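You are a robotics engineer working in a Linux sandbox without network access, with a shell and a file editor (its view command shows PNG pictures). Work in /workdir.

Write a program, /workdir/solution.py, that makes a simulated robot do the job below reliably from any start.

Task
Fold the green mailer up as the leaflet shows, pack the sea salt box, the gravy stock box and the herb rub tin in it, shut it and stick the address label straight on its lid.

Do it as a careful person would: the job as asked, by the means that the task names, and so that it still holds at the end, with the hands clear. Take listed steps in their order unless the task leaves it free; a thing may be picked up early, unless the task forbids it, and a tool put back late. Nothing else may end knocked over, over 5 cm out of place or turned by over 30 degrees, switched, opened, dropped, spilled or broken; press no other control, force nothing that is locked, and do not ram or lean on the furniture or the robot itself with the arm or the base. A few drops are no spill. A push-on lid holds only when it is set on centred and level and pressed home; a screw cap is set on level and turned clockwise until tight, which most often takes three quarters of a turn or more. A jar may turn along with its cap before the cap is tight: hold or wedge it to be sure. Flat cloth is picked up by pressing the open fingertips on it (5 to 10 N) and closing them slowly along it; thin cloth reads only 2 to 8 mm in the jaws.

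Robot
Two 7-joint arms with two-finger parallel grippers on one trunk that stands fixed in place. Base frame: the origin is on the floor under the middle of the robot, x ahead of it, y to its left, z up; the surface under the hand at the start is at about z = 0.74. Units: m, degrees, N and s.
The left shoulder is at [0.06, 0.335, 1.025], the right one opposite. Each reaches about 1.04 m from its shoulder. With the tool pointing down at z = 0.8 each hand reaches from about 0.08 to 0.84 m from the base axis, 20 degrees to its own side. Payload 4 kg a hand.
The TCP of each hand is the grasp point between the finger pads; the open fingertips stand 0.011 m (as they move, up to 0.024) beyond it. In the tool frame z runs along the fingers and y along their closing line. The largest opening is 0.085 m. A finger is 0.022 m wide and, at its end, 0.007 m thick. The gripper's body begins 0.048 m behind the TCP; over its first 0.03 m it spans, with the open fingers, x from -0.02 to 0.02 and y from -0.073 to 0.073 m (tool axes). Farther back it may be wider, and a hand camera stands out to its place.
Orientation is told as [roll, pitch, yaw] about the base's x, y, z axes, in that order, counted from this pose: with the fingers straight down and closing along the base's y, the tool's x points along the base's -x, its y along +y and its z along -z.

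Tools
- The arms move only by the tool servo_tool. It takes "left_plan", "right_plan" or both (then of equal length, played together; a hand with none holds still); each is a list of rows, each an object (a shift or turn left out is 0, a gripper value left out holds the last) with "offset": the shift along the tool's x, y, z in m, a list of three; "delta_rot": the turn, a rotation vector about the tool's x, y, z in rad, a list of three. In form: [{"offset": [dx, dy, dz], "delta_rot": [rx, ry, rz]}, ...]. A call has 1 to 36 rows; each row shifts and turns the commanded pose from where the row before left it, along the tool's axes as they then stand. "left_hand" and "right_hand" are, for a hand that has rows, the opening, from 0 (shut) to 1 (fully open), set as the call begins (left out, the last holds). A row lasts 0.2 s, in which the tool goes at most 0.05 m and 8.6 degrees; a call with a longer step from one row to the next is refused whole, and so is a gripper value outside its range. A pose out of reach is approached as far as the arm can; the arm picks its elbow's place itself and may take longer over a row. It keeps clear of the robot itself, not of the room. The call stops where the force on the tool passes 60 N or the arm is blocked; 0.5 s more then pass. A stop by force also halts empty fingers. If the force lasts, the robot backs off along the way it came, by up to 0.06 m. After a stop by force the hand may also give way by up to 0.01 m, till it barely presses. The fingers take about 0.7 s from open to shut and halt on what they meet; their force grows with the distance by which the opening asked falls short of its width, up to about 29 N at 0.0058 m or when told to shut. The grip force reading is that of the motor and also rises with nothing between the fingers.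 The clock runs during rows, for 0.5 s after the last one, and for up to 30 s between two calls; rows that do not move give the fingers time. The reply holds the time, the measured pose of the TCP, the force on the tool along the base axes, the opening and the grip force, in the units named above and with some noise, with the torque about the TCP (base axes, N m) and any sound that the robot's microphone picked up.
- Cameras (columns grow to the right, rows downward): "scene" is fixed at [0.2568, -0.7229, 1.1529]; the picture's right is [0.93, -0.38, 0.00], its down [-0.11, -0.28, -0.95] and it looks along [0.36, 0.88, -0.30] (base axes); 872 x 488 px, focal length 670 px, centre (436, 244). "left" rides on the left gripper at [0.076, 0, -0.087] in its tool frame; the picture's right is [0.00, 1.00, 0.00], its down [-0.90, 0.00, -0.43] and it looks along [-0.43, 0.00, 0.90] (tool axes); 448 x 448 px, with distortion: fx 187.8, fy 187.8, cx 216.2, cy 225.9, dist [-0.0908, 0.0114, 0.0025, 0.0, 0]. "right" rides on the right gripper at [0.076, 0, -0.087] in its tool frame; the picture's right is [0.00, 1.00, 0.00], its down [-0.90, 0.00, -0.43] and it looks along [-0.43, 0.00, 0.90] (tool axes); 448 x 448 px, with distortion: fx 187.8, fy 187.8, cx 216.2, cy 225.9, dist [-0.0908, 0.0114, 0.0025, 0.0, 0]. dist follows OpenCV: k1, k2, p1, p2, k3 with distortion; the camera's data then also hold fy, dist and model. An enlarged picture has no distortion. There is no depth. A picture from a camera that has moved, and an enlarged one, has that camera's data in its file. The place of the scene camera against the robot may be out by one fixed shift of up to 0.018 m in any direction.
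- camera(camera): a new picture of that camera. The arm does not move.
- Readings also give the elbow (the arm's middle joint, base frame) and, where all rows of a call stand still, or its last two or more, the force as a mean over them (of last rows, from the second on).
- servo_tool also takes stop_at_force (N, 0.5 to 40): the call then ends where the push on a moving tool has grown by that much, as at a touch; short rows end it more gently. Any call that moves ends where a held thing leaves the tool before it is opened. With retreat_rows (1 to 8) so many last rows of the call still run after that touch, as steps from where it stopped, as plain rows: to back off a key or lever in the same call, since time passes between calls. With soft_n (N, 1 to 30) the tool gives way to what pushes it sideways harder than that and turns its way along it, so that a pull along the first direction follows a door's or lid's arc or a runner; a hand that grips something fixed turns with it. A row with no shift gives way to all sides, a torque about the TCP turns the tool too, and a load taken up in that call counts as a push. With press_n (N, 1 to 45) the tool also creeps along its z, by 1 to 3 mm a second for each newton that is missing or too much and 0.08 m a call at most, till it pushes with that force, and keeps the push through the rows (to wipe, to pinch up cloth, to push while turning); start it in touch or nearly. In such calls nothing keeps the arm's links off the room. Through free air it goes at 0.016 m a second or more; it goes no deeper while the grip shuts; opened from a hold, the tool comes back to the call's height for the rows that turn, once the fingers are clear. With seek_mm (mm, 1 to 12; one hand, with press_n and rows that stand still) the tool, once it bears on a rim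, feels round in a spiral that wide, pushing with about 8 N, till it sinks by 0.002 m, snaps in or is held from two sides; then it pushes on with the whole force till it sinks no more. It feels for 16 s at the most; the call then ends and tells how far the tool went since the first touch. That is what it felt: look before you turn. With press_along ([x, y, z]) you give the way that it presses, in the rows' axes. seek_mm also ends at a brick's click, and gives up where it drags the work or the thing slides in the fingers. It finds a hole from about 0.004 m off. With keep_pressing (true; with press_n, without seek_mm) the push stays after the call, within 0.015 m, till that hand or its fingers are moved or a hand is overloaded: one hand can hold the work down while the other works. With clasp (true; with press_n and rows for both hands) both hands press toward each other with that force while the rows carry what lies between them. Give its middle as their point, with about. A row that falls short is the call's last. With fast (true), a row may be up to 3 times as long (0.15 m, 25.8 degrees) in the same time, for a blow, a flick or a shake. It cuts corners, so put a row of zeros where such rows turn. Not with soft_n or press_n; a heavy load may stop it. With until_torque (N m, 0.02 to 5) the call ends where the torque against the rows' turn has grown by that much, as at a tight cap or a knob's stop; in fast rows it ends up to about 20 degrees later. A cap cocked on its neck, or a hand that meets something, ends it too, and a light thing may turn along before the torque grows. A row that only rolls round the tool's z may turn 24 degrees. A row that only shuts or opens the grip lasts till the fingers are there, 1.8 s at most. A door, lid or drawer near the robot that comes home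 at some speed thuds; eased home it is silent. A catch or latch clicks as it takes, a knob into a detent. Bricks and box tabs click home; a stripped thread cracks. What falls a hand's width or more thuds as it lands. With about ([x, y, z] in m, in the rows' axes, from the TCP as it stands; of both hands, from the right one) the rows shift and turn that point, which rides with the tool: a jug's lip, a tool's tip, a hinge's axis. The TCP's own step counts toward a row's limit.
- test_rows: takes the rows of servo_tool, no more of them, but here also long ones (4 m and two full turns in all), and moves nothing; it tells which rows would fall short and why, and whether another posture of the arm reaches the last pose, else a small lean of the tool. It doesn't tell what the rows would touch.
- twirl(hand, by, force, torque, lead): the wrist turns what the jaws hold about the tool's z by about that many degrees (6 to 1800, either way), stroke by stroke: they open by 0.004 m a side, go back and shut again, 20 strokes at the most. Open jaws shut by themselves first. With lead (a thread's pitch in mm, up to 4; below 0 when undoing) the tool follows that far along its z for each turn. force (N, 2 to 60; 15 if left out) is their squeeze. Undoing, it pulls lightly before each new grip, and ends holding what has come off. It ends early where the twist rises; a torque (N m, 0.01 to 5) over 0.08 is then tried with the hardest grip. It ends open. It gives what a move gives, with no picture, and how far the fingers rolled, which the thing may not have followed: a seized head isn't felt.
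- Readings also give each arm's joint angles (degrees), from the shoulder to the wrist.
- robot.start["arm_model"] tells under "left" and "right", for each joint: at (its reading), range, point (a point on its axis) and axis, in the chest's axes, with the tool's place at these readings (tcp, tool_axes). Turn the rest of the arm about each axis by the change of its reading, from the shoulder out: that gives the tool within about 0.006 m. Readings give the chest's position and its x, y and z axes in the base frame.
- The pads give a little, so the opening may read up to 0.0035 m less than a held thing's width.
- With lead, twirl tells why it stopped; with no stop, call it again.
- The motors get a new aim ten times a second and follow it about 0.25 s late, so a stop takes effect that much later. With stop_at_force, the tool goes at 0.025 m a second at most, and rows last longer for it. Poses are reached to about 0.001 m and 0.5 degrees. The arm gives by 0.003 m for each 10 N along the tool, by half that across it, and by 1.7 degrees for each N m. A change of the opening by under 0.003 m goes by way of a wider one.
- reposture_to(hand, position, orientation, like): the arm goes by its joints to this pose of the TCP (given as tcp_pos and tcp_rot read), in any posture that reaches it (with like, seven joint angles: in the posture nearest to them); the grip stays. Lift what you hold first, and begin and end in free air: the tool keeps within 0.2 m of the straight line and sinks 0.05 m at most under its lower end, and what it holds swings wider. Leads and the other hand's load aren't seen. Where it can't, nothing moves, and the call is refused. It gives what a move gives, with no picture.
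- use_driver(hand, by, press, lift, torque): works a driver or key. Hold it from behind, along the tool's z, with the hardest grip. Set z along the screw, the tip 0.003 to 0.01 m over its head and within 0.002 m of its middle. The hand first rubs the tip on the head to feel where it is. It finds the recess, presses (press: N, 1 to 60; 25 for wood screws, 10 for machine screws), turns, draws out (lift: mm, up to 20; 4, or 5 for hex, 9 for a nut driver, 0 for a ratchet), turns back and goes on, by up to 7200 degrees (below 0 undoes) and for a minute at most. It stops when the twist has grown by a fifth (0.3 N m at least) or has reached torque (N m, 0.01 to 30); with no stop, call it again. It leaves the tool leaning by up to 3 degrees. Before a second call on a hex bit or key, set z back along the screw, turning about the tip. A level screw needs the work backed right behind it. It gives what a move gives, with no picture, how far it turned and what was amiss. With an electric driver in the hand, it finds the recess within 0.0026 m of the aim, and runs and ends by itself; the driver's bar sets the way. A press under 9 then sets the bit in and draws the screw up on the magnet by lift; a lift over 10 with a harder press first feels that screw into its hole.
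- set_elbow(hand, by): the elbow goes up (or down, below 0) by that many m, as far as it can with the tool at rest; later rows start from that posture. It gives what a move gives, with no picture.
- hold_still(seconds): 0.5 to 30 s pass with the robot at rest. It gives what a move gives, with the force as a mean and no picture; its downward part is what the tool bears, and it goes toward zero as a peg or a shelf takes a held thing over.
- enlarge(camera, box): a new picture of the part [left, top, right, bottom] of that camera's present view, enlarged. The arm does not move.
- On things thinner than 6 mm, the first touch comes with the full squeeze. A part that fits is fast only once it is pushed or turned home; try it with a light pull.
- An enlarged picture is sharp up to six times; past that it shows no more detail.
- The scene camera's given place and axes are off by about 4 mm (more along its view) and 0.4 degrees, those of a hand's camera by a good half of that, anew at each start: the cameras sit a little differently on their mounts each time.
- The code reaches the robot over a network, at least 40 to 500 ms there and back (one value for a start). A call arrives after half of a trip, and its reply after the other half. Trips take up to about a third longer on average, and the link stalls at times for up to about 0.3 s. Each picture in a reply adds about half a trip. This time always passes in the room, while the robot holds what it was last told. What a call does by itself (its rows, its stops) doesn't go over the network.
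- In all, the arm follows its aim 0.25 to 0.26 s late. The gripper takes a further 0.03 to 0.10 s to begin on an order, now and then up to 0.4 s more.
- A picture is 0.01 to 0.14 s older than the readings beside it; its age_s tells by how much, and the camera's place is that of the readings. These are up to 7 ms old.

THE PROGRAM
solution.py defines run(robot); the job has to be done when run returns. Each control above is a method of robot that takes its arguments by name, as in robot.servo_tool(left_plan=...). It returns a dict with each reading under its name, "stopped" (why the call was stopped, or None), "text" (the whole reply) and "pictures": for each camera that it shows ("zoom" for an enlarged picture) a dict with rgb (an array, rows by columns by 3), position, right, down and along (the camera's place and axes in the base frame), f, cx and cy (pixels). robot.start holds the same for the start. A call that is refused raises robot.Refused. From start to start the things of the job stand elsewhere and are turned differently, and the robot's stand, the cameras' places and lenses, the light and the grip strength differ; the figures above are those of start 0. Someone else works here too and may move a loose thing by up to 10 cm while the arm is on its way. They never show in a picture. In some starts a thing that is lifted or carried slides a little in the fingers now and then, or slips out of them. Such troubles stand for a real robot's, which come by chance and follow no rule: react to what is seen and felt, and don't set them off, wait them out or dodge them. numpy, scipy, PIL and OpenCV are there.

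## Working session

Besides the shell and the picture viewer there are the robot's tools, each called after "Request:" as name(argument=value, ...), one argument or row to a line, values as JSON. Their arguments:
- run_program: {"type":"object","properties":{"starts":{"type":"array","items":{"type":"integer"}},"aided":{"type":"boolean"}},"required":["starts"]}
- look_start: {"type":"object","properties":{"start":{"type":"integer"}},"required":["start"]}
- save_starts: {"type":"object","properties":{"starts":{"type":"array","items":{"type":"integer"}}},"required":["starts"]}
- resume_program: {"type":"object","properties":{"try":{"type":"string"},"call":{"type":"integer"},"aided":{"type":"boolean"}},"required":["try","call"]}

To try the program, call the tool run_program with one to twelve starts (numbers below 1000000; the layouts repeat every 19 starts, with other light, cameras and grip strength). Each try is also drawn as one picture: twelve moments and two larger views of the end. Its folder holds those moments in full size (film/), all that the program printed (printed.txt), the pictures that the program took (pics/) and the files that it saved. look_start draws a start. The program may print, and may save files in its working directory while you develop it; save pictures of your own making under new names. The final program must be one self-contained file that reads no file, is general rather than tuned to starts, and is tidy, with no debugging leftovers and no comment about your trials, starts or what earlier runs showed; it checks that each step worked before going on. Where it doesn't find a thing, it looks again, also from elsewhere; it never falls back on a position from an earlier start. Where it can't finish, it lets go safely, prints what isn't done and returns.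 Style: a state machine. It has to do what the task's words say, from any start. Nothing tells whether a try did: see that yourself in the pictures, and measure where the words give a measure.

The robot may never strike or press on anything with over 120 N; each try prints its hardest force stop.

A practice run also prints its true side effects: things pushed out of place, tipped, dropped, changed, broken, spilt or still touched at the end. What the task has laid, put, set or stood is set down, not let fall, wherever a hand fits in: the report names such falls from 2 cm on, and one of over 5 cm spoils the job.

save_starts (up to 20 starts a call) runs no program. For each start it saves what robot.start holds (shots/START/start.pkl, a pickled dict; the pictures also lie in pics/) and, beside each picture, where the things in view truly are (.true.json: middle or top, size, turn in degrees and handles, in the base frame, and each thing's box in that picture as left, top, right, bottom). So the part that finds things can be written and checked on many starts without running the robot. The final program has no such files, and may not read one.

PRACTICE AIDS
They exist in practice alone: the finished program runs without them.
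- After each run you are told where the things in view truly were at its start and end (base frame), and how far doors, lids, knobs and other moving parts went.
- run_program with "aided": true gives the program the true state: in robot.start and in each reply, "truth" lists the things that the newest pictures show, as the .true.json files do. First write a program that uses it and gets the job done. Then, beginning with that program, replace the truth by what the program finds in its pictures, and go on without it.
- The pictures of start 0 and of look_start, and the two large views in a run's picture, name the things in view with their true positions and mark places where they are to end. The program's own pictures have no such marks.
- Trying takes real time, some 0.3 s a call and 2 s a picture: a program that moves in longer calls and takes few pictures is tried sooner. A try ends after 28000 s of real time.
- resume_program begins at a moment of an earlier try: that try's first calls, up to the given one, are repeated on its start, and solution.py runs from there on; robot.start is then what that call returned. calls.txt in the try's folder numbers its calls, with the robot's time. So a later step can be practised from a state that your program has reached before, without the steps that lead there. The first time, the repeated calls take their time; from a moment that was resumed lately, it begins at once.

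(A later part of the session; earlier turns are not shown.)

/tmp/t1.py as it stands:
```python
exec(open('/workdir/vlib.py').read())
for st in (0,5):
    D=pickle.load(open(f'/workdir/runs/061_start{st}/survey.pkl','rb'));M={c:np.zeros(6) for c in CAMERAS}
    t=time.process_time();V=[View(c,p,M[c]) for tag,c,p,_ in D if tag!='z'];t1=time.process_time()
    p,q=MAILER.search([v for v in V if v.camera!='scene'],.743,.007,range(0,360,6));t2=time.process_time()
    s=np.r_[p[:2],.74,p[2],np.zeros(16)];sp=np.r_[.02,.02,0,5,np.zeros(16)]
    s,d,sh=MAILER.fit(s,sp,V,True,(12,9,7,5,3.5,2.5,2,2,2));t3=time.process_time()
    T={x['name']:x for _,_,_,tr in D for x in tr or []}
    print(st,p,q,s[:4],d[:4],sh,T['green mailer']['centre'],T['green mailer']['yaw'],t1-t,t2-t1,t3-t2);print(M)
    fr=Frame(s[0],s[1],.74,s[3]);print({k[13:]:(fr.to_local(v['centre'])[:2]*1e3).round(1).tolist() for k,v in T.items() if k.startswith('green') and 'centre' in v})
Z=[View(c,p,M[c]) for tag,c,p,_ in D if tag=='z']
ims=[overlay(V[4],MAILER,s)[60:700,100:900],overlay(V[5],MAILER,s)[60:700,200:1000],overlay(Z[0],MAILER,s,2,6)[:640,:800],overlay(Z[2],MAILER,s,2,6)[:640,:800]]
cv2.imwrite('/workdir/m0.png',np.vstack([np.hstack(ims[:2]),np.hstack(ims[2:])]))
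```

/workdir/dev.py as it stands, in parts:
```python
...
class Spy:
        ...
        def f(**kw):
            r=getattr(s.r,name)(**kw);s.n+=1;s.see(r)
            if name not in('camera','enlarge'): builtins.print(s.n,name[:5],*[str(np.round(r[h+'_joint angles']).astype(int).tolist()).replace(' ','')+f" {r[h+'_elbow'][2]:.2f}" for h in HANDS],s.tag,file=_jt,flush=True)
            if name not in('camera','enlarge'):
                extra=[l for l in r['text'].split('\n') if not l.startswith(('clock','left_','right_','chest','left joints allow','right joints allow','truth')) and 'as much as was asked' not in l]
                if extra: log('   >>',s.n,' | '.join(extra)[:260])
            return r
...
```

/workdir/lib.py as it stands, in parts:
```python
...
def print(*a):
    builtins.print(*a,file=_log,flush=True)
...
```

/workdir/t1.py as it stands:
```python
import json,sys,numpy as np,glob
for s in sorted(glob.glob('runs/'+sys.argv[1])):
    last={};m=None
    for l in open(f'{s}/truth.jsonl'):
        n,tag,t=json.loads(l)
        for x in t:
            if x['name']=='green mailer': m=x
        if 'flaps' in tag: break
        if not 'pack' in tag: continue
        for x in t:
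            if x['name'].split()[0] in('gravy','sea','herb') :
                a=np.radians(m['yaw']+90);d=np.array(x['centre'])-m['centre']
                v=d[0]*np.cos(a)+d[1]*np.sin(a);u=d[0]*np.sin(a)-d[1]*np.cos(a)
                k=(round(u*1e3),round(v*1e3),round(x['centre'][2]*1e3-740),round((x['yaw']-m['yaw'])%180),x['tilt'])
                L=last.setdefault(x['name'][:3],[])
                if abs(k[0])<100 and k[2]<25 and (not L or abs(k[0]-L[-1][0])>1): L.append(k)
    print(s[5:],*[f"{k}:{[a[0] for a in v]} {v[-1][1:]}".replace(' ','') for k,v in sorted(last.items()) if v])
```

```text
truly, at the end (base frame, m): address label middle [0.443, 0.016, 0.814], turned -85.0 degrees; green mailer right wall top middle [0.444, -0.048, 0.815], turned to 83.6 degrees (shut 90.0, open 0.0); green mailer left wall top middle [0.433, 0.142, 0.815], turned to 80.5 degrees (shut 90.0, open 0.0); green mailer right lid wing middle [0.445, -0.04, 0.785], turned to 89.2 degrees (shut 90.0, open 0.0); green mailer right outer wall middle [0.444, -0.051, 0.778], turned to 89.7 degrees (shut 90.0, open 0.0); green mailer right inner wall middle [0.444, -0.044, 0.779], turned to 95.8 degrees (shut 90.0, open 0.0); green mailer left lid wing middle [0.435, 0.135, 0.785], turned to 89.4 degrees (shut 90.0, open 0.0); green mailer left outer wall middle [0.432, 0.146, 0.778], turned to 89.7 degrees (shut 90.0, open 0.0); green mailer left inner wall middle [0.433, 0.139, 0.78], turned to 98.9 degrees (shut 90.0, open 0.0); green mailer lid middle [0.439, 0.047, 0.812], turned to 91.3 degrees (shut 90.0, open 0.0); green mailer back wall middle [0.497, 0.051, 0.778], turned to 91.0 degrees (shut 90.0, open 0.0); green mailer front wall middle [0.379, 0.044, 0.778], turned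 to 89.2 degrees (shut 90.0, open 0.0); label feeder middle [0.681, -0.338, 0.777], turned -121.0 degrees
truly, parts that move: green mailer left inner wall turns from 90 (shut) to 0 (open) degrees: 0 at the start, 0 to 110.9 on the way, 98.9 at the end; green mailer left back ear turns from 90 (shut) to 0 (open) degrees: 0 at the start, -75.9 to 150.9 on the way, 89.5 at the end; green mailer left wall top turns from 90 (shut) to 0 (open) degrees: 0 at the start, -0.5 to 97.8 on the way, 80.5 at the end; green mailer left lid wing turns from 90 (shut) to 0 (open) degrees: 0 at the start, -10.4 to 172 on the way, 89.4 at the end; green mailer left outer wall turns from 90 (shut) to 0 (open) degrees: -0 at the start, -0 to 90.3 on the way, 89.7 at the end; green mailer right outer wall turns from 90 (shut) to 0 (open) degrees: -0 at the start, -0 to 90.3 on the way, 89.7 at the end; green mailer right back ear turns from 90 (shut) to 0 (open) degrees: 0 at the start, -75.9 to 166.8 on the way, 89.5 at the end; green mailer right wall top turns from 90 (shut) to 0 (open) degrees: 0 at the start, 0 to 99.4 on the way, 83.6 at the end
The mailer is folded, packed, shut and labelled.

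start 278: the program ran to its end; ended at 812 s after 467 calls; force stops 0; side effects: none; picture: runs/083_start278/film.png
truly, at the start (base frame, m): green mailer middle [0.532, 0.039, 0.741], turned -48.0 degrees; sea salt box middle [0.534, 0.357, 0.749], turned 157.0 degrees; green mailer inside top [0.535, 0.041, 0.743], turned -48.0 degrees; gravy stock box middle [0.669, 0.413, 0.748], turned 62.0 degrees; herb rub tin middle [0.407, 0.476, 0.749], turned -27.0 degrees; address label middle [0.571, -0.269, 0.815], turned -95.0 degrees; green mailer front wall middle [0.462, -0.026, 0.741], turned to 0.0 degrees (shut 90.0, open 0.0); green mailer left front ear middle [0.381, 0.065, 0.741], turned to -0.0 degrees (shut 90.0, open 0.0); green mailer right front ear middle [0.545, -0.114, 0.741], turned to -0.0 degrees (shut 90.0, open 0.0); green mailer left outer wall middle [0.441, 0.138, 0.741], turned to -0.0 degrees (shut 90.0, open 0.0); green mailer left inner wall middle [0.388, 0.197, 0.741], turned to 0.0 degrees (shut 90.0, open 0.0); green mailer left wall top middle [0.414, 0.168, 0.741], turned to 0.0 degrees (shut 90.0, open 0.0); green mailer left back ear middle [0.52, 0.192, 0.741], turned to 0.0 degrees (shut 90.0, open 0.0); green mailer left lid wing middle [0.595, 0.251, 0.741], turned to 0.0 degrees (shut 90.0, open 0.0); green mailer right outer wall middle [0.623, -0.061, 0.741], turned to -0.0 degrees (shut 90.0, open 0.0); green mailer back wall middle [0.603, 0.103, 0.741], turned to -0.0 degrees (shut 90.0, open 0.0)
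truly, at the end (base frame, m): address label middle [0.441, 0.076, 0.814], turned -88.0 degrees; green mailer left wall top middle [0.434, 0.2, 0.815], turned to 87.0 degrees (shut 90.0, open 0.0); green mailer left lid wing middle [0.436, 0.192, 0.785], turned to 89.3 degrees (shut 90.0, open 0.0); green mailer left outer wall middle [0.434, 0.204, 0.778], turned to 89.6 degrees (shut 90.0, open 0.0); green mailer left inner wall middle [0.434, 0.196, 0.779], turned to 92.4 degrees (shut 90.0, open 0.0); green mailer right wall top middle [0.441, 0.01, 0.815], turned to 86.4 degrees (shut 90.0, open 0.0); green mailer lid middle [0.438, 0.105, 0.812], turned to 91.3 degrees (shut 90.0, open 0.0); green mailer back wall middle [0.496, 0.107, 0.778], turned to 91.0 degrees (shut 90.0, open 0.0); label feeder middle [0.608, -0.272, 0.777], turned -95.0 degrees; green mailer right lid wing middle [0.443, 0.018, 0.785], turned to 89.2 degrees (shut 90.0, open 0.0); green mailer right outer wall middle [0.442, 0.007, 0.778], turned to 89.6 degrees (shut 90.0, open 0.0); green mailer right inner wall middle [0.441, 0.014, 0.779], turned to 93.1 degrees (shut 90.0, open 0.0); green mailer front wall middle [0.378, 0.103, 0.778], turned to 89.2 degrees (shut 90.0, open 0.0)
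truly, parts that move: green mailer front wall turns from 90 (shut) to 0 (open) degrees: 0 at the start, 0 to 154.4 on the way, 89.2 at the end; green mailer left front ear turns from 90 (shut) to 0 (open) degrees: -0 at the start, -46.4 to 170.9 on the way, 89.5 at the end; green mailer right front ear turns from 90 (shut) to 0 (open) degrees: -0 at the start, -46.4 to 168.8 on the way, 89.5 at the end; green mailer left outer wall turns from 90 (shut) to 0 (open) degrees: -0 at the start, -0.1 to 90.4 on the way, 89.6 at the end; green mailer left inner wall turns from 90 (shut) to 0 (open) degrees: 0 at the start, 0 to 109.9 on the way, 92.4 at the end; green mailer left wall top turns from 90 (shut) to 0 (open) degrees: 0 at the start, -0.6 to 98.5 on the way, 87 at the end; green mailer left back ear turns from 90 (shut) to 0 (open) degrees: 0 at the start, -76.1 to 158.2 on the way, 89.5 at the end; green mailer left lid wing turns from 90 (shut) to 0 (open) degrees: 0 at the start, -9.4 to 172 on the way, 89.3 at the end
The mailer is folded, packed, shut and labelled.

start 279: the program ran to its end; ended at 875 s after 462 calls; force stops 0; side effects: none; picture: runs/083_start279/film.png
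truly, at the start (base frame, m): green mailer middle [0.424, 0.156, 0.741], turned -104.0 degrees; sea salt box middle [0.6, 0.409, 0.749], turned -17.0 degrees; green mailer inside top [0.428, 0.155, 0.743], turned -104.0 degrees; gravy stock box middle [0.607, 0.312, 0.748], turned 93.0 degrees; herb rub tin middle [0.51, 0.481, 0.749], turned -93.0 degrees; address label middle [0.596, -0.207, 0.815], turned -67.0 degrees; green mailer right wall top middle [0.383, -0.014, 0.741], turned to 0.0 degrees (shut 90.0, open 0.0); green mailer right inner wall middle [0.374, -0.052, 0.741], turned to 0.0 degrees (shut 90.0, open 0.0); green mailer right outer wall middle [0.392, 0.025, 0.741], turned to -0.0 degrees (shut 90.0, open 0.0); green mailer right front ear middle [0.304, 0.06, 0.741], turned to -0.0 degrees (shut 90.0, open 0.0); green mailer right back ear middle [0.487, 0.016, 0.741], turned to 0.0 degrees (shut 90.0, open 0.0); green mailer right lid wing middle [0.581, 0.001, 0.741], turned to 0.0 degrees (shut 90.0, open 0.0); green mailer front wall middle [0.331, 0.178, 0.741], turned to -0.0 degrees (shut 90.0, open 0.0); green mailer back wall middle [0.517, 0.134, 0.741], turned to -0.0 degrees (shut 90.0, open 0.0); green mailer left inner wall middle [0.474, 0.364, 0.741], turned to 0.0 degrees (shut 90.0, open 0.0); green mailer left wall top middle [0.465, 0.326, 0.741], turned to 0.0 degrees (shut 90.0, open 0.0)
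truly, at the end (base frame, m): address label middle [0.394, 0.128, 0.814], turned -76.0 degrees; green mailer left wall top middle [0.361, 0.248, 0.815], turned to 81.0 degrees (shut 90.0, open 0.0); green mailer lid middle [0.386, 0.156, 0.812], turned to 91.4 degrees (shut 90.0, open 0.0); green mailer back wall middle [0.442, 0.171, 0.778], turned to 90.9 degrees (shut 90.0, open 0.0); green mailer left inner wall middle [0.362, 0.244, 0.78], turned to 98.4 degrees (shut 90.0, open 0.0); green mailer left outer wall middle [0.36, 0.251, 0.778], turned to 89.7 degrees (shut 90.0, open 0.0); label feeder middle [0.63, -0.193, 0.777], turned -67.0 degrees; green mailer left front ear middle [0.326, 0.238, 0.779], turned to 89.5 degrees (shut 90.0, open 0.0); green mailer right wall top middle [0.41, 0.064, 0.815], turned to 84.5 degrees (shut 90.0, open 0.0); green mailer front wall middle [0.325, 0.14, 0.778], turned to 84.7 degrees (shut 90.0, open 0.0); green mailer right inner wall middle [0.409, 0.067, 0.779], turned to 94.9 degrees (shut 90.0, open 0.0); green mailer right outer wall middle [0.411, 0.06, 0.778], turned to 89.6 degrees (shut 90.0, open 0.0)
truly, parts that move: green mailer right wall top turns from 90 (shut) to 0 (open) degrees: 0 at the start, 0 to 99.4 on the way, 84.5 at the end; green mailer right inner wall turns from 90 (shut) to 0 (open) degrees: 0 at the start, 0 to 110.8 on the way, 94.9 at the end; green mailer right outer wall turns from 90 (shut) to 0 (open) degrees: -0 at the start, -0 to 90.4 on the way, 89.6 at the end; green mailer right front ear turns from 90 (shut) to 0 (open) degrees: -0 at the start, -47.9 to 168 on the way, 89.5 at the end; green mailer right back ear turns from 90 (shut) to 0 (open) degrees: 0 at the start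, -75.9 to 167.3 on the way, 90 at the end; green mailer right lid wing turns from 90 (shut) to 0 (open) degrees: 0 at the start, 0 to 172 on the way, 90 at the end; green mailer front wall turns from 90 (shut) to 0 (open) degrees: -0 at the start, -0 to 154.8 on the way, 84.7 at the end; green mailer back wall turns from 90 (shut) to 0 (open) degrees: -0 at the start, -0 to 162.2 on the way, 90.9 at the end
The mailer is folded, packed, shut and labelled.

start 280: the program ran to its end; ended at 795 s after 480 calls; force stops 0; side effects: none; picture: runs/083_start280/film.png
truly, at the start (base frame, m): green mailer middle [0.437, 0.085, 0.741], turned -84.0 degrees; sea salt box middle [0.411, 0.442, 0.749], turned 136.0 degrees; green mailer inside top [0.441, 0.085, 0.743], turned -84.0 degrees; gravy stock box middle [0.713, 0.315, 0.748], turned -171.0 degrees; herb rub tin middle [0.633, 0.386, 0.749], turned 92.0 degrees; address label middle [0.58, -0.266, 0.815], turned -85.0 degrees; green mailer right front ear middle [0.357, -0.046, 0.741], turned to -0.0 degrees (shut 90.0, open 0.0); green mailer right outer wall middle [0.452, -0.05, 0.741], turned to -0.0 degrees (shut 90.0, open 0.0); green mailer right wall top middle [0.456, -0.089, 0.741], turned to 0.0 degrees (shut 90.0, open 0.0); green mailer front wall middle [0.342, 0.074, 0.741], turned to -0.0 degrees (shut 90.0, open 0.0); green mailer right inner wall middle [0.461, -0.128, 0.741], turned to 0.0 degrees (shut 90.0, open 0.0); green mailer left inner wall middle [0.414, 0.297, 0.741], turned to 0.0 degrees (shut 90.0, open 0.0); green mailer left wall top middle [0.418, 0.258, 0.741], turned to 0.0 degrees (shut 90.0, open 0.0); green mailer right back ear middle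 [0.544, -0.026, 0.741], turned to 0.0 degrees (shut 90.0, open 0.0); green mailer left outer wall middle [0.422, 0.219, 0.741], turned to -0.0 degrees (shut 90.0, open 0.0); green mailer left back ear middle [0.517, 0.216, 0.741], turned to 0.0 degrees (shut 90.0, open 0.0)
truly, at the end (base frame, m): green mailer middle [0.443, 0.101, 0.741], turned -88.0 degrees; address label middle [0.444, 0.074, 0.814], turned -88.0 degrees; green mailer left wall top middle [0.44, 0.197, 0.815], turned to 81.0 degrees (shut 90.0, open 0.0); green mailer left lid wing middle [0.442, 0.189, 0.785], turned to 89.2 degrees (shut 90.0, open 0.0); green mailer right wall top middle [0.447, 0.006, 0.815], turned to 82.4 degrees (shut 90.0, open 0.0); green mailer left outer wall middle [0.44, 0.2, 0.778], turned to 89.7 degrees (shut 90.0, open 0.0); green mailer left inner wall middle [0.44, 0.193, 0.78], turned to 98.3 degrees (shut 90.0, open 0.0); green mailer lid middle [0.444, 0.101, 0.812], turned to 91.3 degrees (shut 90.0, open 0.0); green mailer right lid wing middle [0.448, 0.014, 0.785], turned to 89.2 degrees (shut 90.0, open 0.0); green mailer right outer wall middle [0.447, 0.003, 0.778], turned to 89.7 degrees (shut 90.0, open 0.0); label feeder middle [0.617, -0.263, 0.777], turned -85.0 degrees; green mailer back wall middle [0.502, 0.104, 0.778], turned to 91.0 degrees (shut 90.0, open 0.0); green mailer right inner wall middle [0.447, 0.01, 0.779], turned to 97.0 degrees (shut 90.0, open 0.0); green mailer front wall middle [0.384, 0.099, 0.778], turned to 89.2 degrees (shut 90.0, open 0.0)
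truly, parts that move: green mailer right front ear turns from 90 (shut) to 0 (open) degrees: -0 at the start, -48 to 165.5 on the way, 89.5 at the end; green mailer right outer wall turns from 90 (shut) to 0 (open) degrees: -0 at the start, -0 to 90.5 on the way, 89.7 at the end; green mailer right wall top turns from 90 (shut) to 0 (open) degrees: 0 at the start, 0 to 99.4 on the way, 82.4 at the end; green mailer front wall turns from 90 (shut) to 0 (open) degrees: -0 at the start, -0 to 154.9 on the way, 89.2 at the end; green mailer right inner wall turns from 90 (shut) to 0 (open) degrees: 0 at the start, 0 to 120.5 on the way, 97 at the end; green mailer left inner wall turns from 90 (shut) to 0 (open) degrees: 0 at the start, 0 to 110.6 on the way, 98.3 at the end; green mailer left wall top turns from 90 (shut) to 0 (open) degrees: 0 at the start, -0.5 to 100.2 on the way, 81 at the end; green mailer right back ear turns from 90 (shut) to 0 (open) degrees: 0 at the start, -75.5 to 167.8 on the way, 89.5 at the end
The mailer is folded, packed, shut and labelled.

start 281: the program ran to its end; ended at 728 s after 457 calls; force stops 0; side effects: none; picture: runs/083_start281/film.png
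truly, at the start (base frame, m): green mailer middle [0.491, 0.055, 0.741], turned -78.0 degrees; sea salt box middle [0.466, 0.453, 0.749], turned 35.0 degrees; green mailer inside top [0.495, 0.056, 0.743], turned -78.0 degrees; gravy stock box middle [0.615, 0.319, 0.748], turned -159.0 degrees; herb rub tin middle [0.768, 0.376, 0.749], turned -111.0 degrees; address label middle [0.647, -0.315, 0.815], turned -107.0 degrees; green mailer right front ear middle [0.423, -0.083, 0.741], turned to -0.0 degrees (shut 90.0, open 0.0); green mailer right outer wall middle [0.518, -0.077, 0.741], turned to -0.0 degrees (shut 90.0, open 0.0); green mailer left inner wall middle [0.448, 0.265, 0.741], turned to 0.0 degrees (shut 90.0, open 0.0); green mailer right wall top middle [0.526, -0.116, 0.741], turned to 0.0 degrees (shut 90.0, open 0.0); green mailer right inner wall middle [0.534, -0.155, 0.741], turned to 0.0 degrees (shut 90.0, open 0.0); green mailer left wall top middle [0.456, 0.226, 0.741], turned to 0.0 degrees (shut 90.0, open 0.0); green mailer front wall middle [0.398, 0.036, 0.741], turned to -0.0 degrees (shut 90.0, open 0.0); green mailer left back ear middle [0.559, 0.193, 0.741], turned to 0.0 degrees (shut 90.0, open 0.0); green mailer right back ear middle [0.608, -0.045, 0.741], turned to 0.0 degrees (shut 90.0, open 0.0); green mailer left outer wall middle [0.464, 0.187, 0.741], turned to -0.0 degrees (shut 90.0, open 0.0)
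truly, at the end (base frame, m): green mailer middle [0.457, 0.051, 0.741], turned -88.0 degrees; address label middle [0.459, 0.022, 0.814], turned -86.0 degrees; green mailer right wall top middle [0.461, -0.044, 0.815], turned to 84.8 degrees (shut 90.0, open 0.0); green mailer left wall top middle [0.453, 0.146, 0.815], turned to 80.8 degrees (shut 90.0, open 0.0); green mailer right lid wing middle [0.463, -0.036, 0.785], turned to 89.2 degrees (shut 90.0, open 0.0); green mailer right outer wall middle [0.461, -0.047, 0.778], turned to 89.6 degrees (shut 90.0, open 0.0); green mailer right inner wall middle [0.461, -0.04, 0.779], turned to 94.6 degrees (shut 90.0, open 0.0); green mailer left lid wing middle [0.456, 0.139, 0.785], turned to 89.2 degrees (shut 90.0, open 0.0); green mailer left outer wall middle [0.453, 0.15, 0.778], turned to 89.7 degrees (shut 90.0, open 0.0); green mailer left inner wall middle [0.454, 0.143, 0.78], turned to 98.6 degrees (shut 90.0, open 0.0); green mailer lid middle [0.458, 0.051, 0.812], turned to 91.6 degrees (shut 90.0, open 0.0); green mailer back wall middle [0.516, 0.054, 0.778], turned to 90.7 degrees (shut 90.0, open 0.0); green mailer front wall middle [0.398, 0.049, 0.778], turned to 89.6 degrees (shut 90.0, open 0.0); label feeder middle [0.683, -0.326, 0.777], turned -107.0 degrees
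truly, parts that move: green mailer right front ear turns from 90 (shut) to 0 (open) degrees: -0 at the start, -44.4 to 165.5 on the way, 89.5 at the end; green mailer right outer wall turns from 90 (shut) to 0 (open) degrees: -0 at the start, -0 to 90.4 on the way, 89.6 at the end; green mailer left inner wall turns from 90 (shut) to 0 (open) degrees: 0 at the start, 0 to 112.2 on the way, 98.6 at the end; green mailer right wall top turns from 90 (shut) to 0 (open) degrees: 0 at the start, 0 to 99.9 on the way, 84.8 at the end; green mailer right inner wall turns from 90 (shut) to 0 (open) degrees: 0 at the start, 0 to 111.3 on the way, 94.6 at the end; green mailer left wall top turns from 90 (shut) to 0 (open) degrees: 0 at the start, -0.5 to 99.9 on the way, 80.8 at the end; green mailer front wall turns from 90 (shut) to 0 (open) degrees: -0 at the start, -0 to 153.9 on the way, 89.6 at the end; green mailer left back ear turns from 90 (shut) to 0 (open) degrees: 0 at the start, -74.5 to 165.1 on the way, 89.5 at the end
The mailer is folded, packed, shut and labelled.

start 282: the program ran to its end; ended at 805 s after 454 calls; force stops 0; side effects: none; picture: runs/083_start282/film.png
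truly, at the start (base frame, m): green mailer middle [0.518, 0.01, 0.741], turned -94.0 degrees; sea salt box middle [0.378, 0.234, 0.749], turned -21.0 degrees; green mailer inside top [0.522, 0.01, 0.743], turned -94.0 degrees; gravy stock box middle [0.689, 0.361, 0.748], turned 57.0 degrees; herb rub tin middle [0.572, 0.444, 0.749], turned 95.0 degrees; address label middle [0.551, -0.327, 0.815], turned -123.0 degrees; green mailer left inner wall middle [0.531, 0.224, 0.741], turned to 0.0 degrees (shut 90.0, open 0.0); green mailer left wall top middle [0.529, 0.184, 0.741], turned to 0.0 degrees (shut 90.0, open 0.0); green mailer left front ear middle [0.432, 0.137, 0.741], turned to -0.0 degrees (shut 90.0, open 0.0); green mailer right front ear middle [0.417, -0.106, 0.741], turned to -0.0 degrees (shut 90.0, open 0.0); green mailer front wall middle [0.423, 0.016, 0.741], turned to -0.0 degrees (shut 90.0, open 0.0); green mailer left outer wall middle [0.526, 0.145, 0.741], turned to -0.0 degrees (shut 90.0, open 0.0); green mailer right outer wall middle [0.51, -0.125, 0.741], turned to -0.0 degrees (shut 90.0, open 0.0); green mailer right wall top middle [0.507, -0.165, 0.741], turned to 0.0 degrees (shut 90.0, open 0.0); green mailer left back ear middle [0.62, 0.125, 0.741], turned to 0.0 degrees (shut 90.0, open 0.0); green mailer right inner wall middle [0.505, -0.204, 0.741], turned to 0.0 degrees (shut 90.0, open 0.0)
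truly, at the end (base frame, m): green mailer middle [0.444, 0.049, 0.741], turned -89.0 degrees; address label middle [0.448, 0.018, 0.814], turned -86.0 degrees; green mailer right wall top middle [0.447, -0.046, 0.815], turned to 81.5 degrees (shut 90.0, open 0.0); green mailer left wall top middle [0.442, 0.144, 0.815], turned to 81.4 degrees (shut 90.0, open 0.0); green mailer right lid wing middle [0.448, -0.038, 0.785], turned to 89.2 degrees (shut 90.0, open 0.0); green mailer right outer wall middle [0.447, -0.05, 0.778], turned to 89.7 degrees (shut 90.0, open 0.0); green mailer right inner wall middle [0.447, -0.042, 0.78], turned to 97.9 degrees (shut 90.0, open 0.0); green mailer left lid wing middle [0.444, 0.136, 0.785], turned to 89.2 degrees (shut 90.0, open 0.0); green mailer left outer wall middle [0.442, 0.147, 0.778], turned to 89.7 degrees (shut 90.0, open 0.0); green mailer left inner wall middle [0.442, 0.14, 0.78], turned to 98.0 degrees (shut 90.0, open 0.0); green mailer lid middle [0.445, 0.049, 0.812], turned to 91.4 degrees (shut 90.0, open 0.0); green mailer back wall middle [0.503, 0.05, 0.778], turned to 90.9 degrees (shut 90.0, open 0.0); label feeder middle [0.582, -0.347, 0.777], turned -123.0 degrees; green mailer front wall middle [0.385, 0.048, 0.778], turned to 89.2 degrees (shut 90.0, open 0.0)
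truly, parts that move: green mailer left inner wall turns from 90 (shut) to 0 (open) degrees: 0 at the start, 0 to 111.6 on the way, 98 at the end; green mailer left wall top turns from 90 (shut) to 0 (open) degrees: 0 at the start, -0.5 to 99.3 on the way, 81.4 at the end; green mailer left front ear turns from 90 (shut) to 0 (open) degrees: -0 at the start, -44 to 168.4 on the way, 89.5 at the end; green mailer right front ear turns from 90 (shut) to 0 (open) degrees: -0 at the start, -44 to 168.4 on the way, 89.5 at the end; green mailer front wall turns from 90 (shut) to 0 (open) degrees: -0 at the start, -0 to 153.6 on the way, 89.2 at the end; green mailer left outer wall turns from 90 (shut) to 0 (open) degrees: -0 at the start, -0 to 90.4 on the way, 89.7 at the end; green mailer right outer wall turns from 90 (shut) to 0 (open) degrees: -0 at the start, -0 to 90.4 on the way, 89.7 at the end; green mailer right wall top turns from 90 (shut) to 0 (open) degrees: 0 at the start, 0 to 99.5 on the way, 81.5 at the end
The mailer is folded, packed, shut and labelled.

start 283: the program ran to its end; ended at 1080 s after 521 calls; force stops 0; side effects: none; picture: runs/083_start283/film.png
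truly, at the start (base frame, m): green mailer middle [0.431, -0.027, 0.741], turned -106.0 degrees; sea salt box middle [0.462, 0.327, 0.749], turned 31.0 degrees; green mailer inside top [0.435, -0.028, 0.743], turned -106.0 degrees; gravy stock box middle [0.622, 0.177, 0.748], turned 160.0 degrees; herb rub tin middle [0.685, 0.289, 0.749], turned -159.0 degrees; address label middle [0.59, -0.462, 0.815], turned -80.0 degrees; green mailer left inner wall middle [0.49, 0.179, 0.741], turned to 0.0 degrees (shut 90.0, open 0.0); green mailer left wall top middle [0.479, 0.141, 0.741], turned to 0.0 degrees (shut 90.0, open 0.0); green mailer left outer wall middle [0.468, 0.103, 0.741], turned to -0.0 degrees (shut 90.0, open 0.0); green mailer left back ear middle [0.555, 0.064, 0.741], turned to 0.0 degrees (shut 90.0, open 0.0); green mailer left front ear middle [0.374, 0.115, 0.741], turned to -0.0 degrees (shut 90.0, open 0.0); green mailer right back ear middle [0.489, -0.17, 0.741], turned to 0.0 degrees (shut 90.0, open 0.0); green mailer right lid wing middle [0.582, -0.189, 0.741], turned to 0.0 degrees (shut 90.0, open 0.0); green mailer right outer wall middle [0.394, -0.157, 0.741], turned to -0.0 degrees (shut 90.0, open 0.0); green mailer back wall middle [0.523, -0.053, 0.741], turned to -0.0 degrees (shut 90.0, open 0.0); green mailer right wall top middle [0.383, -0.195, 0.741], turned to 0.0 degrees (shut 90.0, open 0.0)
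truly, at the end (base frame, m): green mailer middle [0.443, 0.028, 0.741], turned -60.0 degrees; gravy stock box middle [0.448, 0.025, 0.751], turned -150.0 degrees; address label middle [0.459, 0.004, 0.814], turned -61.0 degrees; green mailer right wall top middle [0.491, -0.054, 0.815], turned to 82.1 degrees (shut 90.0, open 0.0); green mailer right lid wing middle [0.488, -0.046, 0.785], turned to 91.1 degrees (shut 90.0, open 0.0); green mailer right outer wall middle [0.492, -0.057, 0.778], turned to 89.7 degrees (shut 90.0, open 0.0); green mailer right inner wall middle [0.489, -0.051, 0.779], turned to 97.2 degrees (shut 90.0, open 0.0); green mailer left wall top middle [0.396, 0.111, 0.815], turned to 81.7 degrees (shut 90.0, open 0.0); green mailer lid middle [0.444, 0.028, 0.812], turned to 91.3 degrees (shut 90.0, open 0.0); green mailer left back ear middle [0.424, 0.127, 0.776], turned to 89.5 degrees (shut 90.0, open 0.0); green mailer left lid wing middle [0.402, 0.104, 0.785], turned to 90.7 degrees (shut 90.0, open 0.0); green mailer front wall middle [0.392, -0.001, 0.778], turned to 89.2 degrees (shut 90.0, open 0.0); green mailer left outer wall middle [0.395, 0.114, 0.778], turned to 89.7 degrees (shut 90.0, open 0.0); green mailer left inner wall middle [0.398, 0.107, 0.78], turned to 97.7 degrees (shut 90.0, open 0.0); green mailer back wall middle [0.494, 0.057, 0.778], turned to 91.0 degrees (shut 90.0, open 0.0); label feeder middle [0.627, -0.456, 0.777], turned -80.0 degrees
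truly, parts that move: green mailer left inner wall turns from 90 (shut) to 0 (open) degrees: 0 at the start, 0 to 113.8 on the way, 97.7 at the end; green mailer left wall top turns from 90 (shut) to 0 (open) degrees: 0 at the start, -0.5 to 99.6 on the way, 81.7 at the end; green mailer left outer wall turns from 90 (shut) to 0 (open) degrees: -0 at the start, -0 to 90.4 on the way, 89.7 at the end; green mailer left back ear turns from 90 (shut) to 0 (open) degrees: 0 at the start, -75.8 to 165.6 on the way, 89.5 at the end; green mailer left front ear turns from 90 (shut) to 0 (open) degrees: -0 at the start, -49.6 to 170.9 on the way, 89.5 at the end; green mailer right back ear turns from 90 (shut) to 0 (open) degrees: 0 at the start, -75.8 to 168 on the way, 89.5 at the end; green mailer right lid wing turns from 90 (shut) to 0 (open) degrees: 0 at the start, 0 to 172 on the way, 91.1 at the end; green mailer right outer wall turns from 90 (shut) to 0 (open) degrees: -0 at the start, -0 to 90.4 on the way, 89.7 at the end
Could not pack the herb rub tin: the herb rub tin slipped out of the hand.
The mailer is folded, packed, shut and labelled.
```

```bash
cd /workdir; python3 t1.py '083*'; grep -A42 -m1 "== pack the sea" runs/083_start274/log.txt | cut -c1-190
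```

```text
083_start272 gra:[7](1,15,89,5) her:[19,55](24,12,49,0) sea:[-16,-53](4,12,90,0)
083_start273 gra:[6](0,12,90,0) her:[17,54](22,12,89,0) sea:[-15,-53,-51,-54](5,12,89,0)
083_start274 gra:[7](-1,11,91,0) her:[20,57](23,12,122,0)
083_start275 gra:[7](3,12,90,1) her:[19,54](23,12,41,0) sea:[-16,-50,-52](3,12,90,0)
083_start276 gra:[6](4,12,90,0) her:[18,55](23,12,62,0) sea:[-16,-53,-51,-53](3,12,90,0)
083_start277 gra:[4](-1,12,90,0) her:[16,50,54](22,12,173,0) sea:[-18,-53,-59](4,12,87,0)
083_start278 gra:[7](1,12,90,0) her:[18,53](20,12,153,0) sea:[-16,-52](3,12,90,0)
083_start279 gra:[7](3,12,89,0) her:[18,56](23,12,84,0) sea:[-18,-52](5,12,90,0)
083_start280 gra:[4](5,12,89,0) her:[18,52,58](24,12,93,0) sea:[-18,-52,-50,-52,-57](8,12,86,0)
083_start281 gra:[4](2,12,91,0) her:[16,53,55](22,12,175,0) sea:[-18,-54,-56,-54,-57](3,12,90,0)
083_start282 gra:[3](3,12,90,0) her:[18,53](21,12,96,0) sea:[-17,-54](4,12,90,0)
083_start283 gra:[5](3,12,90,0) her:[17,56](22,12,31,0) sea:[-18,-54,-56](4,12,89,0)
== pack the sea salt box #285 t551 real1080
  saw sea s #292 ('[471,485,740]', 119, 'box', '[-351,21]') ('e', '[-1,0]', np.float64(-0.7)) False
  saw sea s #296 ('[472,484,740]', 120, 'box', '[-350,22]') ('e', '[0,-1]', np.float64(-0.5)) False
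   gripped #299 l[-350,23,9] F[0,0,2] o46
  loc #304 s0.67 n1 e[1,0],0.4 moved[0,-1]
   >> 305 stopped in row 7 (left hand): the held thing left the tool; the commanded pose is now the measured one
TROUBLE the sea salt box slipped out of the hand
   at #306 l[-78,-23,117] F[-1,1,0] o0 [-10,29,-39,110,24,49,115] r[240,-20,109] F[0,0,0] o33 [1,38,-45,100,32,55,122] box[0,-1,1] y-0 t0 B=87 F=90 L=-3 lbe=90 lfe~90 rbe~90 rfe~90 lo=90 lt=
  loc #320 s0.61 n1 e[1,1],0.5 moved[0,-1]
== pack the sea salt box #320 t628 real1178
  loc #325 s0.62 n1 e[0,1],0.5 moved[1,-1]
   area 5 #325
  saw sea s #325 None None ([0.431, 0.224, 0.826], True)
== pack the herb rub tin #326 t645 real1197
  saw herb  #331 ('[748,398,740]', 0, 'box', '[-257,297]') ('e', '[1,-1]', np.float64(60.0)) False
  saw herb  #335 ('[748,398,740]', 0, 'box', '[-256,297]') ('e', '[1,-1]', np.float64(60.0)) False
   gripped #338 l[-256,297,9] F[0,1,3] o52
  loc #343 s0.61 n4 e[0,0],0.5 moved[1,0]
   down #345 l[21,21,12] F[-1,0,1] o51
  loc #352 s0.62 n1 e[0,1],0.5 moved[0,0]
   area 27 #352
  saw herb  #352 ('[477,113,743]', 0, 'box', '[22,19]') ('e', '[-1,0]', np.float64(-29.0)) False
   behind #354 l[-18,17,14] F[0,0,-2] o0
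   pushed #355 l[22,18,13] F[1,0,0] o0
  loc #361 s0.65 n1 e[0,1],0.5 moved[0,0]
   area 31 #361
  saw herb  #361 ('[482,76,743]', 0, 'box', '[59,22]') ('e', '[0,-1]', np.float64(-33.0)) False
== pack the gravy stock box #362 t698 real1292
  saw gravy #367 ('[641,392,740]', 119, 'box', '[-252,190]') ('e', '[0,0]', np.float64(-0.3)) False
  saw gravy #371 ('[642,391,740]', 119, 'box', '[-252,190]') ('e', '[1,-1]', np.float64(-0.1)) False
   gripped #374 l[-264,184,8] F[1,0,0] o40
  loc #379 s0.62 n1 e[0,-1],0.5 moved[1,0]
   down #381 l[7,-14,11] F[-1,0,2] o40
  loc #388 s0.64 n1 e[0,1],0.5 moved[0,0]
   area 26 #388
  saw gravy #388 ('[457,127,743]', 2, 'box', '[8,-1]') ('e', '[0,0]', np.float64(-0.4)) False
== fold the lid's flaps #389 t741 real1363
   rim held #393 l[-278,-30,134] F[0,0,0] o85 r[86,-30,75] F[-2,0,14] o0
  loc #396 s0.59 n8 e[1,-1],0.4 moved[1,0]
   tuck taken #401 l[-61,73,221] F[0,0,-1] o3 r[85,-30,75] F[-1,-1,13] o0
   rolled #402 l[-61,33,176] F[2,-1,3] o3 r[85,-30,75] F[-1,0,12] o0
   borne #408 l[-62,36,208] F[1,1,6] o3 r[200,30,310] F[-1,0,1] o0
   wing pushed #410 l[-62,37,207] F[0,1,6] o3 r[40,42,137] F[1,-1,0] o0
```

```bash
cd /workdir; for s in 272 273 274 275 276 277 278 279 280 281 282 283; do echo -n "$s "; grep -h "final label" runs/083_start$s/log.txt | tr '\n' ' '; grep -h "lid 184" runs/083_start$s/log.txt | tr '\n' ' '; grep -c TROUBLE runs/083_start$s/log.txt; done; python3 - <<'E'
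import json
last={}
for l in open('/workdir/runs/083_start279/truth.jsonl'):
    n,tag,t=json.loads(l)
    if n<150: continue
    for x in t:
        for k in('back wall','front wall'):
            if x['name'].endswith(k) and abs(last.get(k,0)-x['now'])>1.4: last[k]=x['now'];print(n,tag[:14],k[:6],x['now'],end='; ')
E
```

```text
272   final label [6,-3,1] -0.0 s0.85 ('[6,-3,0]', 0, 2, '[-2,2]')    lid 184 #395 r[-1,-42,74] F[-1,-1,3] o75 0
273   final label [3,0,1] 0.0 s0.96 ('[4,0,0]', 0, 2, '[-2,2]')    lid 184 #395 r[2,-41,73] F[1,-1,5] o76 0
274   final label [2,0,1] -1.1 s0.96 ('[2,0,0]', -1, 2, '[-2,2]')    lid 184 #442 r[0,-41,73] F[1,0,5] o76 1
275   final label [4,1,2] 1.2 s0.90 ('[5,1,0]', 2, 2, '[-2,2]')    lid 184 #387 r[0,-42,73] F[1,0,3] o75 0
276   final label [5,-3,1] -1.3 s0.88 ('[5,-4,0]', -2, 2, '[-2,2]')    lid 184 #385 r[-1,-41,73] F[-1,0,4] o76 0
277   final label [5,0,1] 0.9 s0.85 ('[6,1,0]', 1, 2, '[-2,2]')    lid 184 #404 r[0,-42,73] F[1,-1,5] o76 0
278   final label [3,0,2] -0.1 s0.92 ('[2,-1,0]', 0, 2, '[-2,2]')    lid 184 #390 r[0,-43,73] F[0,0,6] o76 0
279   final label [3,0,1] -0.8 s0.96 ('[3,-1,0]', -1, 2, '[-2,2]')    lid 184 #371 r[-1,-41,73] F[1,0,4] o76 0
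280   final label [1,-3,1] -0.2 s0.97 ('[1,-4,0]', 0, 2, '[-2,2]')    lid 184 #400 r[1,-41,73] F[2,0,5] o76 0
281   final label [3,-2,1] 1.8 s0.93 ('[3,-2,0]', 2, 2, '[-2,2]')    lid 184 #377 r[-1,-43,74] F[0,0,3] o75 0
282   final label [4,1,1] 2.4 s0.84 ('[4,0,0]', 3, 2, '[-2,2]')    lid 184 #377 r[1,-44,73] F[0,1,4] o76 0
283   final label [3,-2,1] -1.1 s0.87 ('[2,-2,0]', -1, 2, '[-2,2]')    lid 184 #430 r[0,-43,73] F[1,0,5] o76 1
150 raise the left front  89.7; 150 raise the left back w 91.5; 170 lock the left  back w 90.1; 370 shut the lid front  84.8; 
```

```bash
cd /workdir; ls runs/083_start274/pics | grep png | awk -F_ '$1>300 && $1<345' | tr '\n' ' '; python3 - <<'E'
import json,numpy as np
last=None
for l in open('/workdir/runs/083_start274/truth.jsonl'):
    n,tag,t=json.loads(l)
    for x in t:
        if x['name'].startswith('sea') and n>299:
            k=(x['centre'],x['yaw'],x['tilt'])
            if k!=last: print(n,tag[:14],k);last=k
E
grep -n "" runs/083_start274/calls.txt | sed -n 303,312p | cut -c1-150
```

```text
303_left.png 304_right.png 305_scene.png 320_left.png 321_right.png 322_scene.png 328_left.png 329_scene.png 332_left.png 333_scene.png 339_left.png 340_right.png 341_scene.png 343_scene.png 344_zoom.png 300 pack the sea s ([0.472, 0.485, 0.775], -60.0, 0)
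301 pack the sea s ([0.427, 0.331, 0.855], 64.0, 2)
303 pack the sea s ([0.427, 0.331, 0.855], 65.0, 2)
305 pack the sea s ([0.431, 0.224, 0.826], 30.0, 12)
354 pack the herb  ([0.432, 0.225, 0.827], 24.0, 30)
355 pack the herb  ([0.444, 0.2, 0.766], -3.0, 90)
403 fold the lid's ([0.443, 0.2, 0.766], -3.0, 90)
405 fold the lid's ([0.442, 0.2, 0.766], -3.0, 90)
407 fold the lid's ([0.442, 0.2, 0.766], -4.0, 90)
410 fold the lid's ([0.442, 0.2, 0.766], -3.0, 90)
411 fold the lid's ([0.442, 0.201, 0.766], -3.0, 90)
412 fold the lid's ([0.442, 0.201, 0.766], -4.0, 90)
415 fold the lid's ([0.442, 0.201, 0.766], -3.0, 90)
419 fold the lid's ([0.441, 0.201, 0.766], -3.0, 90)
433 shut the lid ([0.441, 0.2, 0.766], -3.0, 90)
441 shut the lid ([0.438, 0.2, 0.766], -3.0, 90)
461 bring the mail ([0.439, 0.199, 0.766], -3.0, 90)
462 bring the mail ([0.434, 0.183, 0.766], 24.0, 90)
463 bring the mail ([0.433, 0.184, 0.766], 24.0, 90)
507 lay the label  ([0.434, 0.184, 0.766], 24.0, 90)
526 press the labe ([0.434, 0.183, 0.766], 24.0, 90)
303:303 591.7 s camera
304:304 592.1 s camera
305:305 594.5 s servo_tool
306:306 594.8 s camera
307:307 595.1 s enlarge
308:308 596.9 s servo_tool
309:309 598.7 s servo_tool
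310:310 601.1 s servo_tool
311:311 613.5 s reposture_to
312:312 616.0 s servo_tool
```

```bash
cd /workdir; ls runs/083_start274/pics | grep png | awk -F_ '$1>=345 && $1<375' | tr '\n' ' '; python3 - <<'E'
from PIL import Image
import glob
fs=sorted(glob.glob('/workdir/runs/083_start274/pics/*.png'))
sel=[f for f in fs if 343<=int(f.split('/')[-1][:3])<=365]
print(sel)
ims=[Image.open(f).convert('RGB') for f in sel if 'zoom' in f or 'left' in f][:3]
W=sum(i.width for i in ims);o=Image.new('RGB',(W,488));x=0
for i in ims:o.paste(i,(x,0));x+=i.width
o.save('/workdir/m0.png')
E
```

```text
356_left.png 357_right.png 358_scene.png 361_left.png 362_right.png 363_scene.png 368_left.png 369_scene.png 372_left.png 373_scene.png ['/workdir/runs/083_start274/pics/343_scene.png', '/workdir/runs/083_start274/pics/344_zoom.png', '/workdir/runs/083_start274/pics/356_left.png', '/workdir/runs/083_start274/pics/357_right.png', '/workdir/runs/083_start274/pics/358_scene.png', '/workdir/runs/083_start274/pics/361_left.png', '/workdir/runs/083_start274/pics/362_right.png', '/workdir/runs/083_start274/pics/363_scene.png']
```

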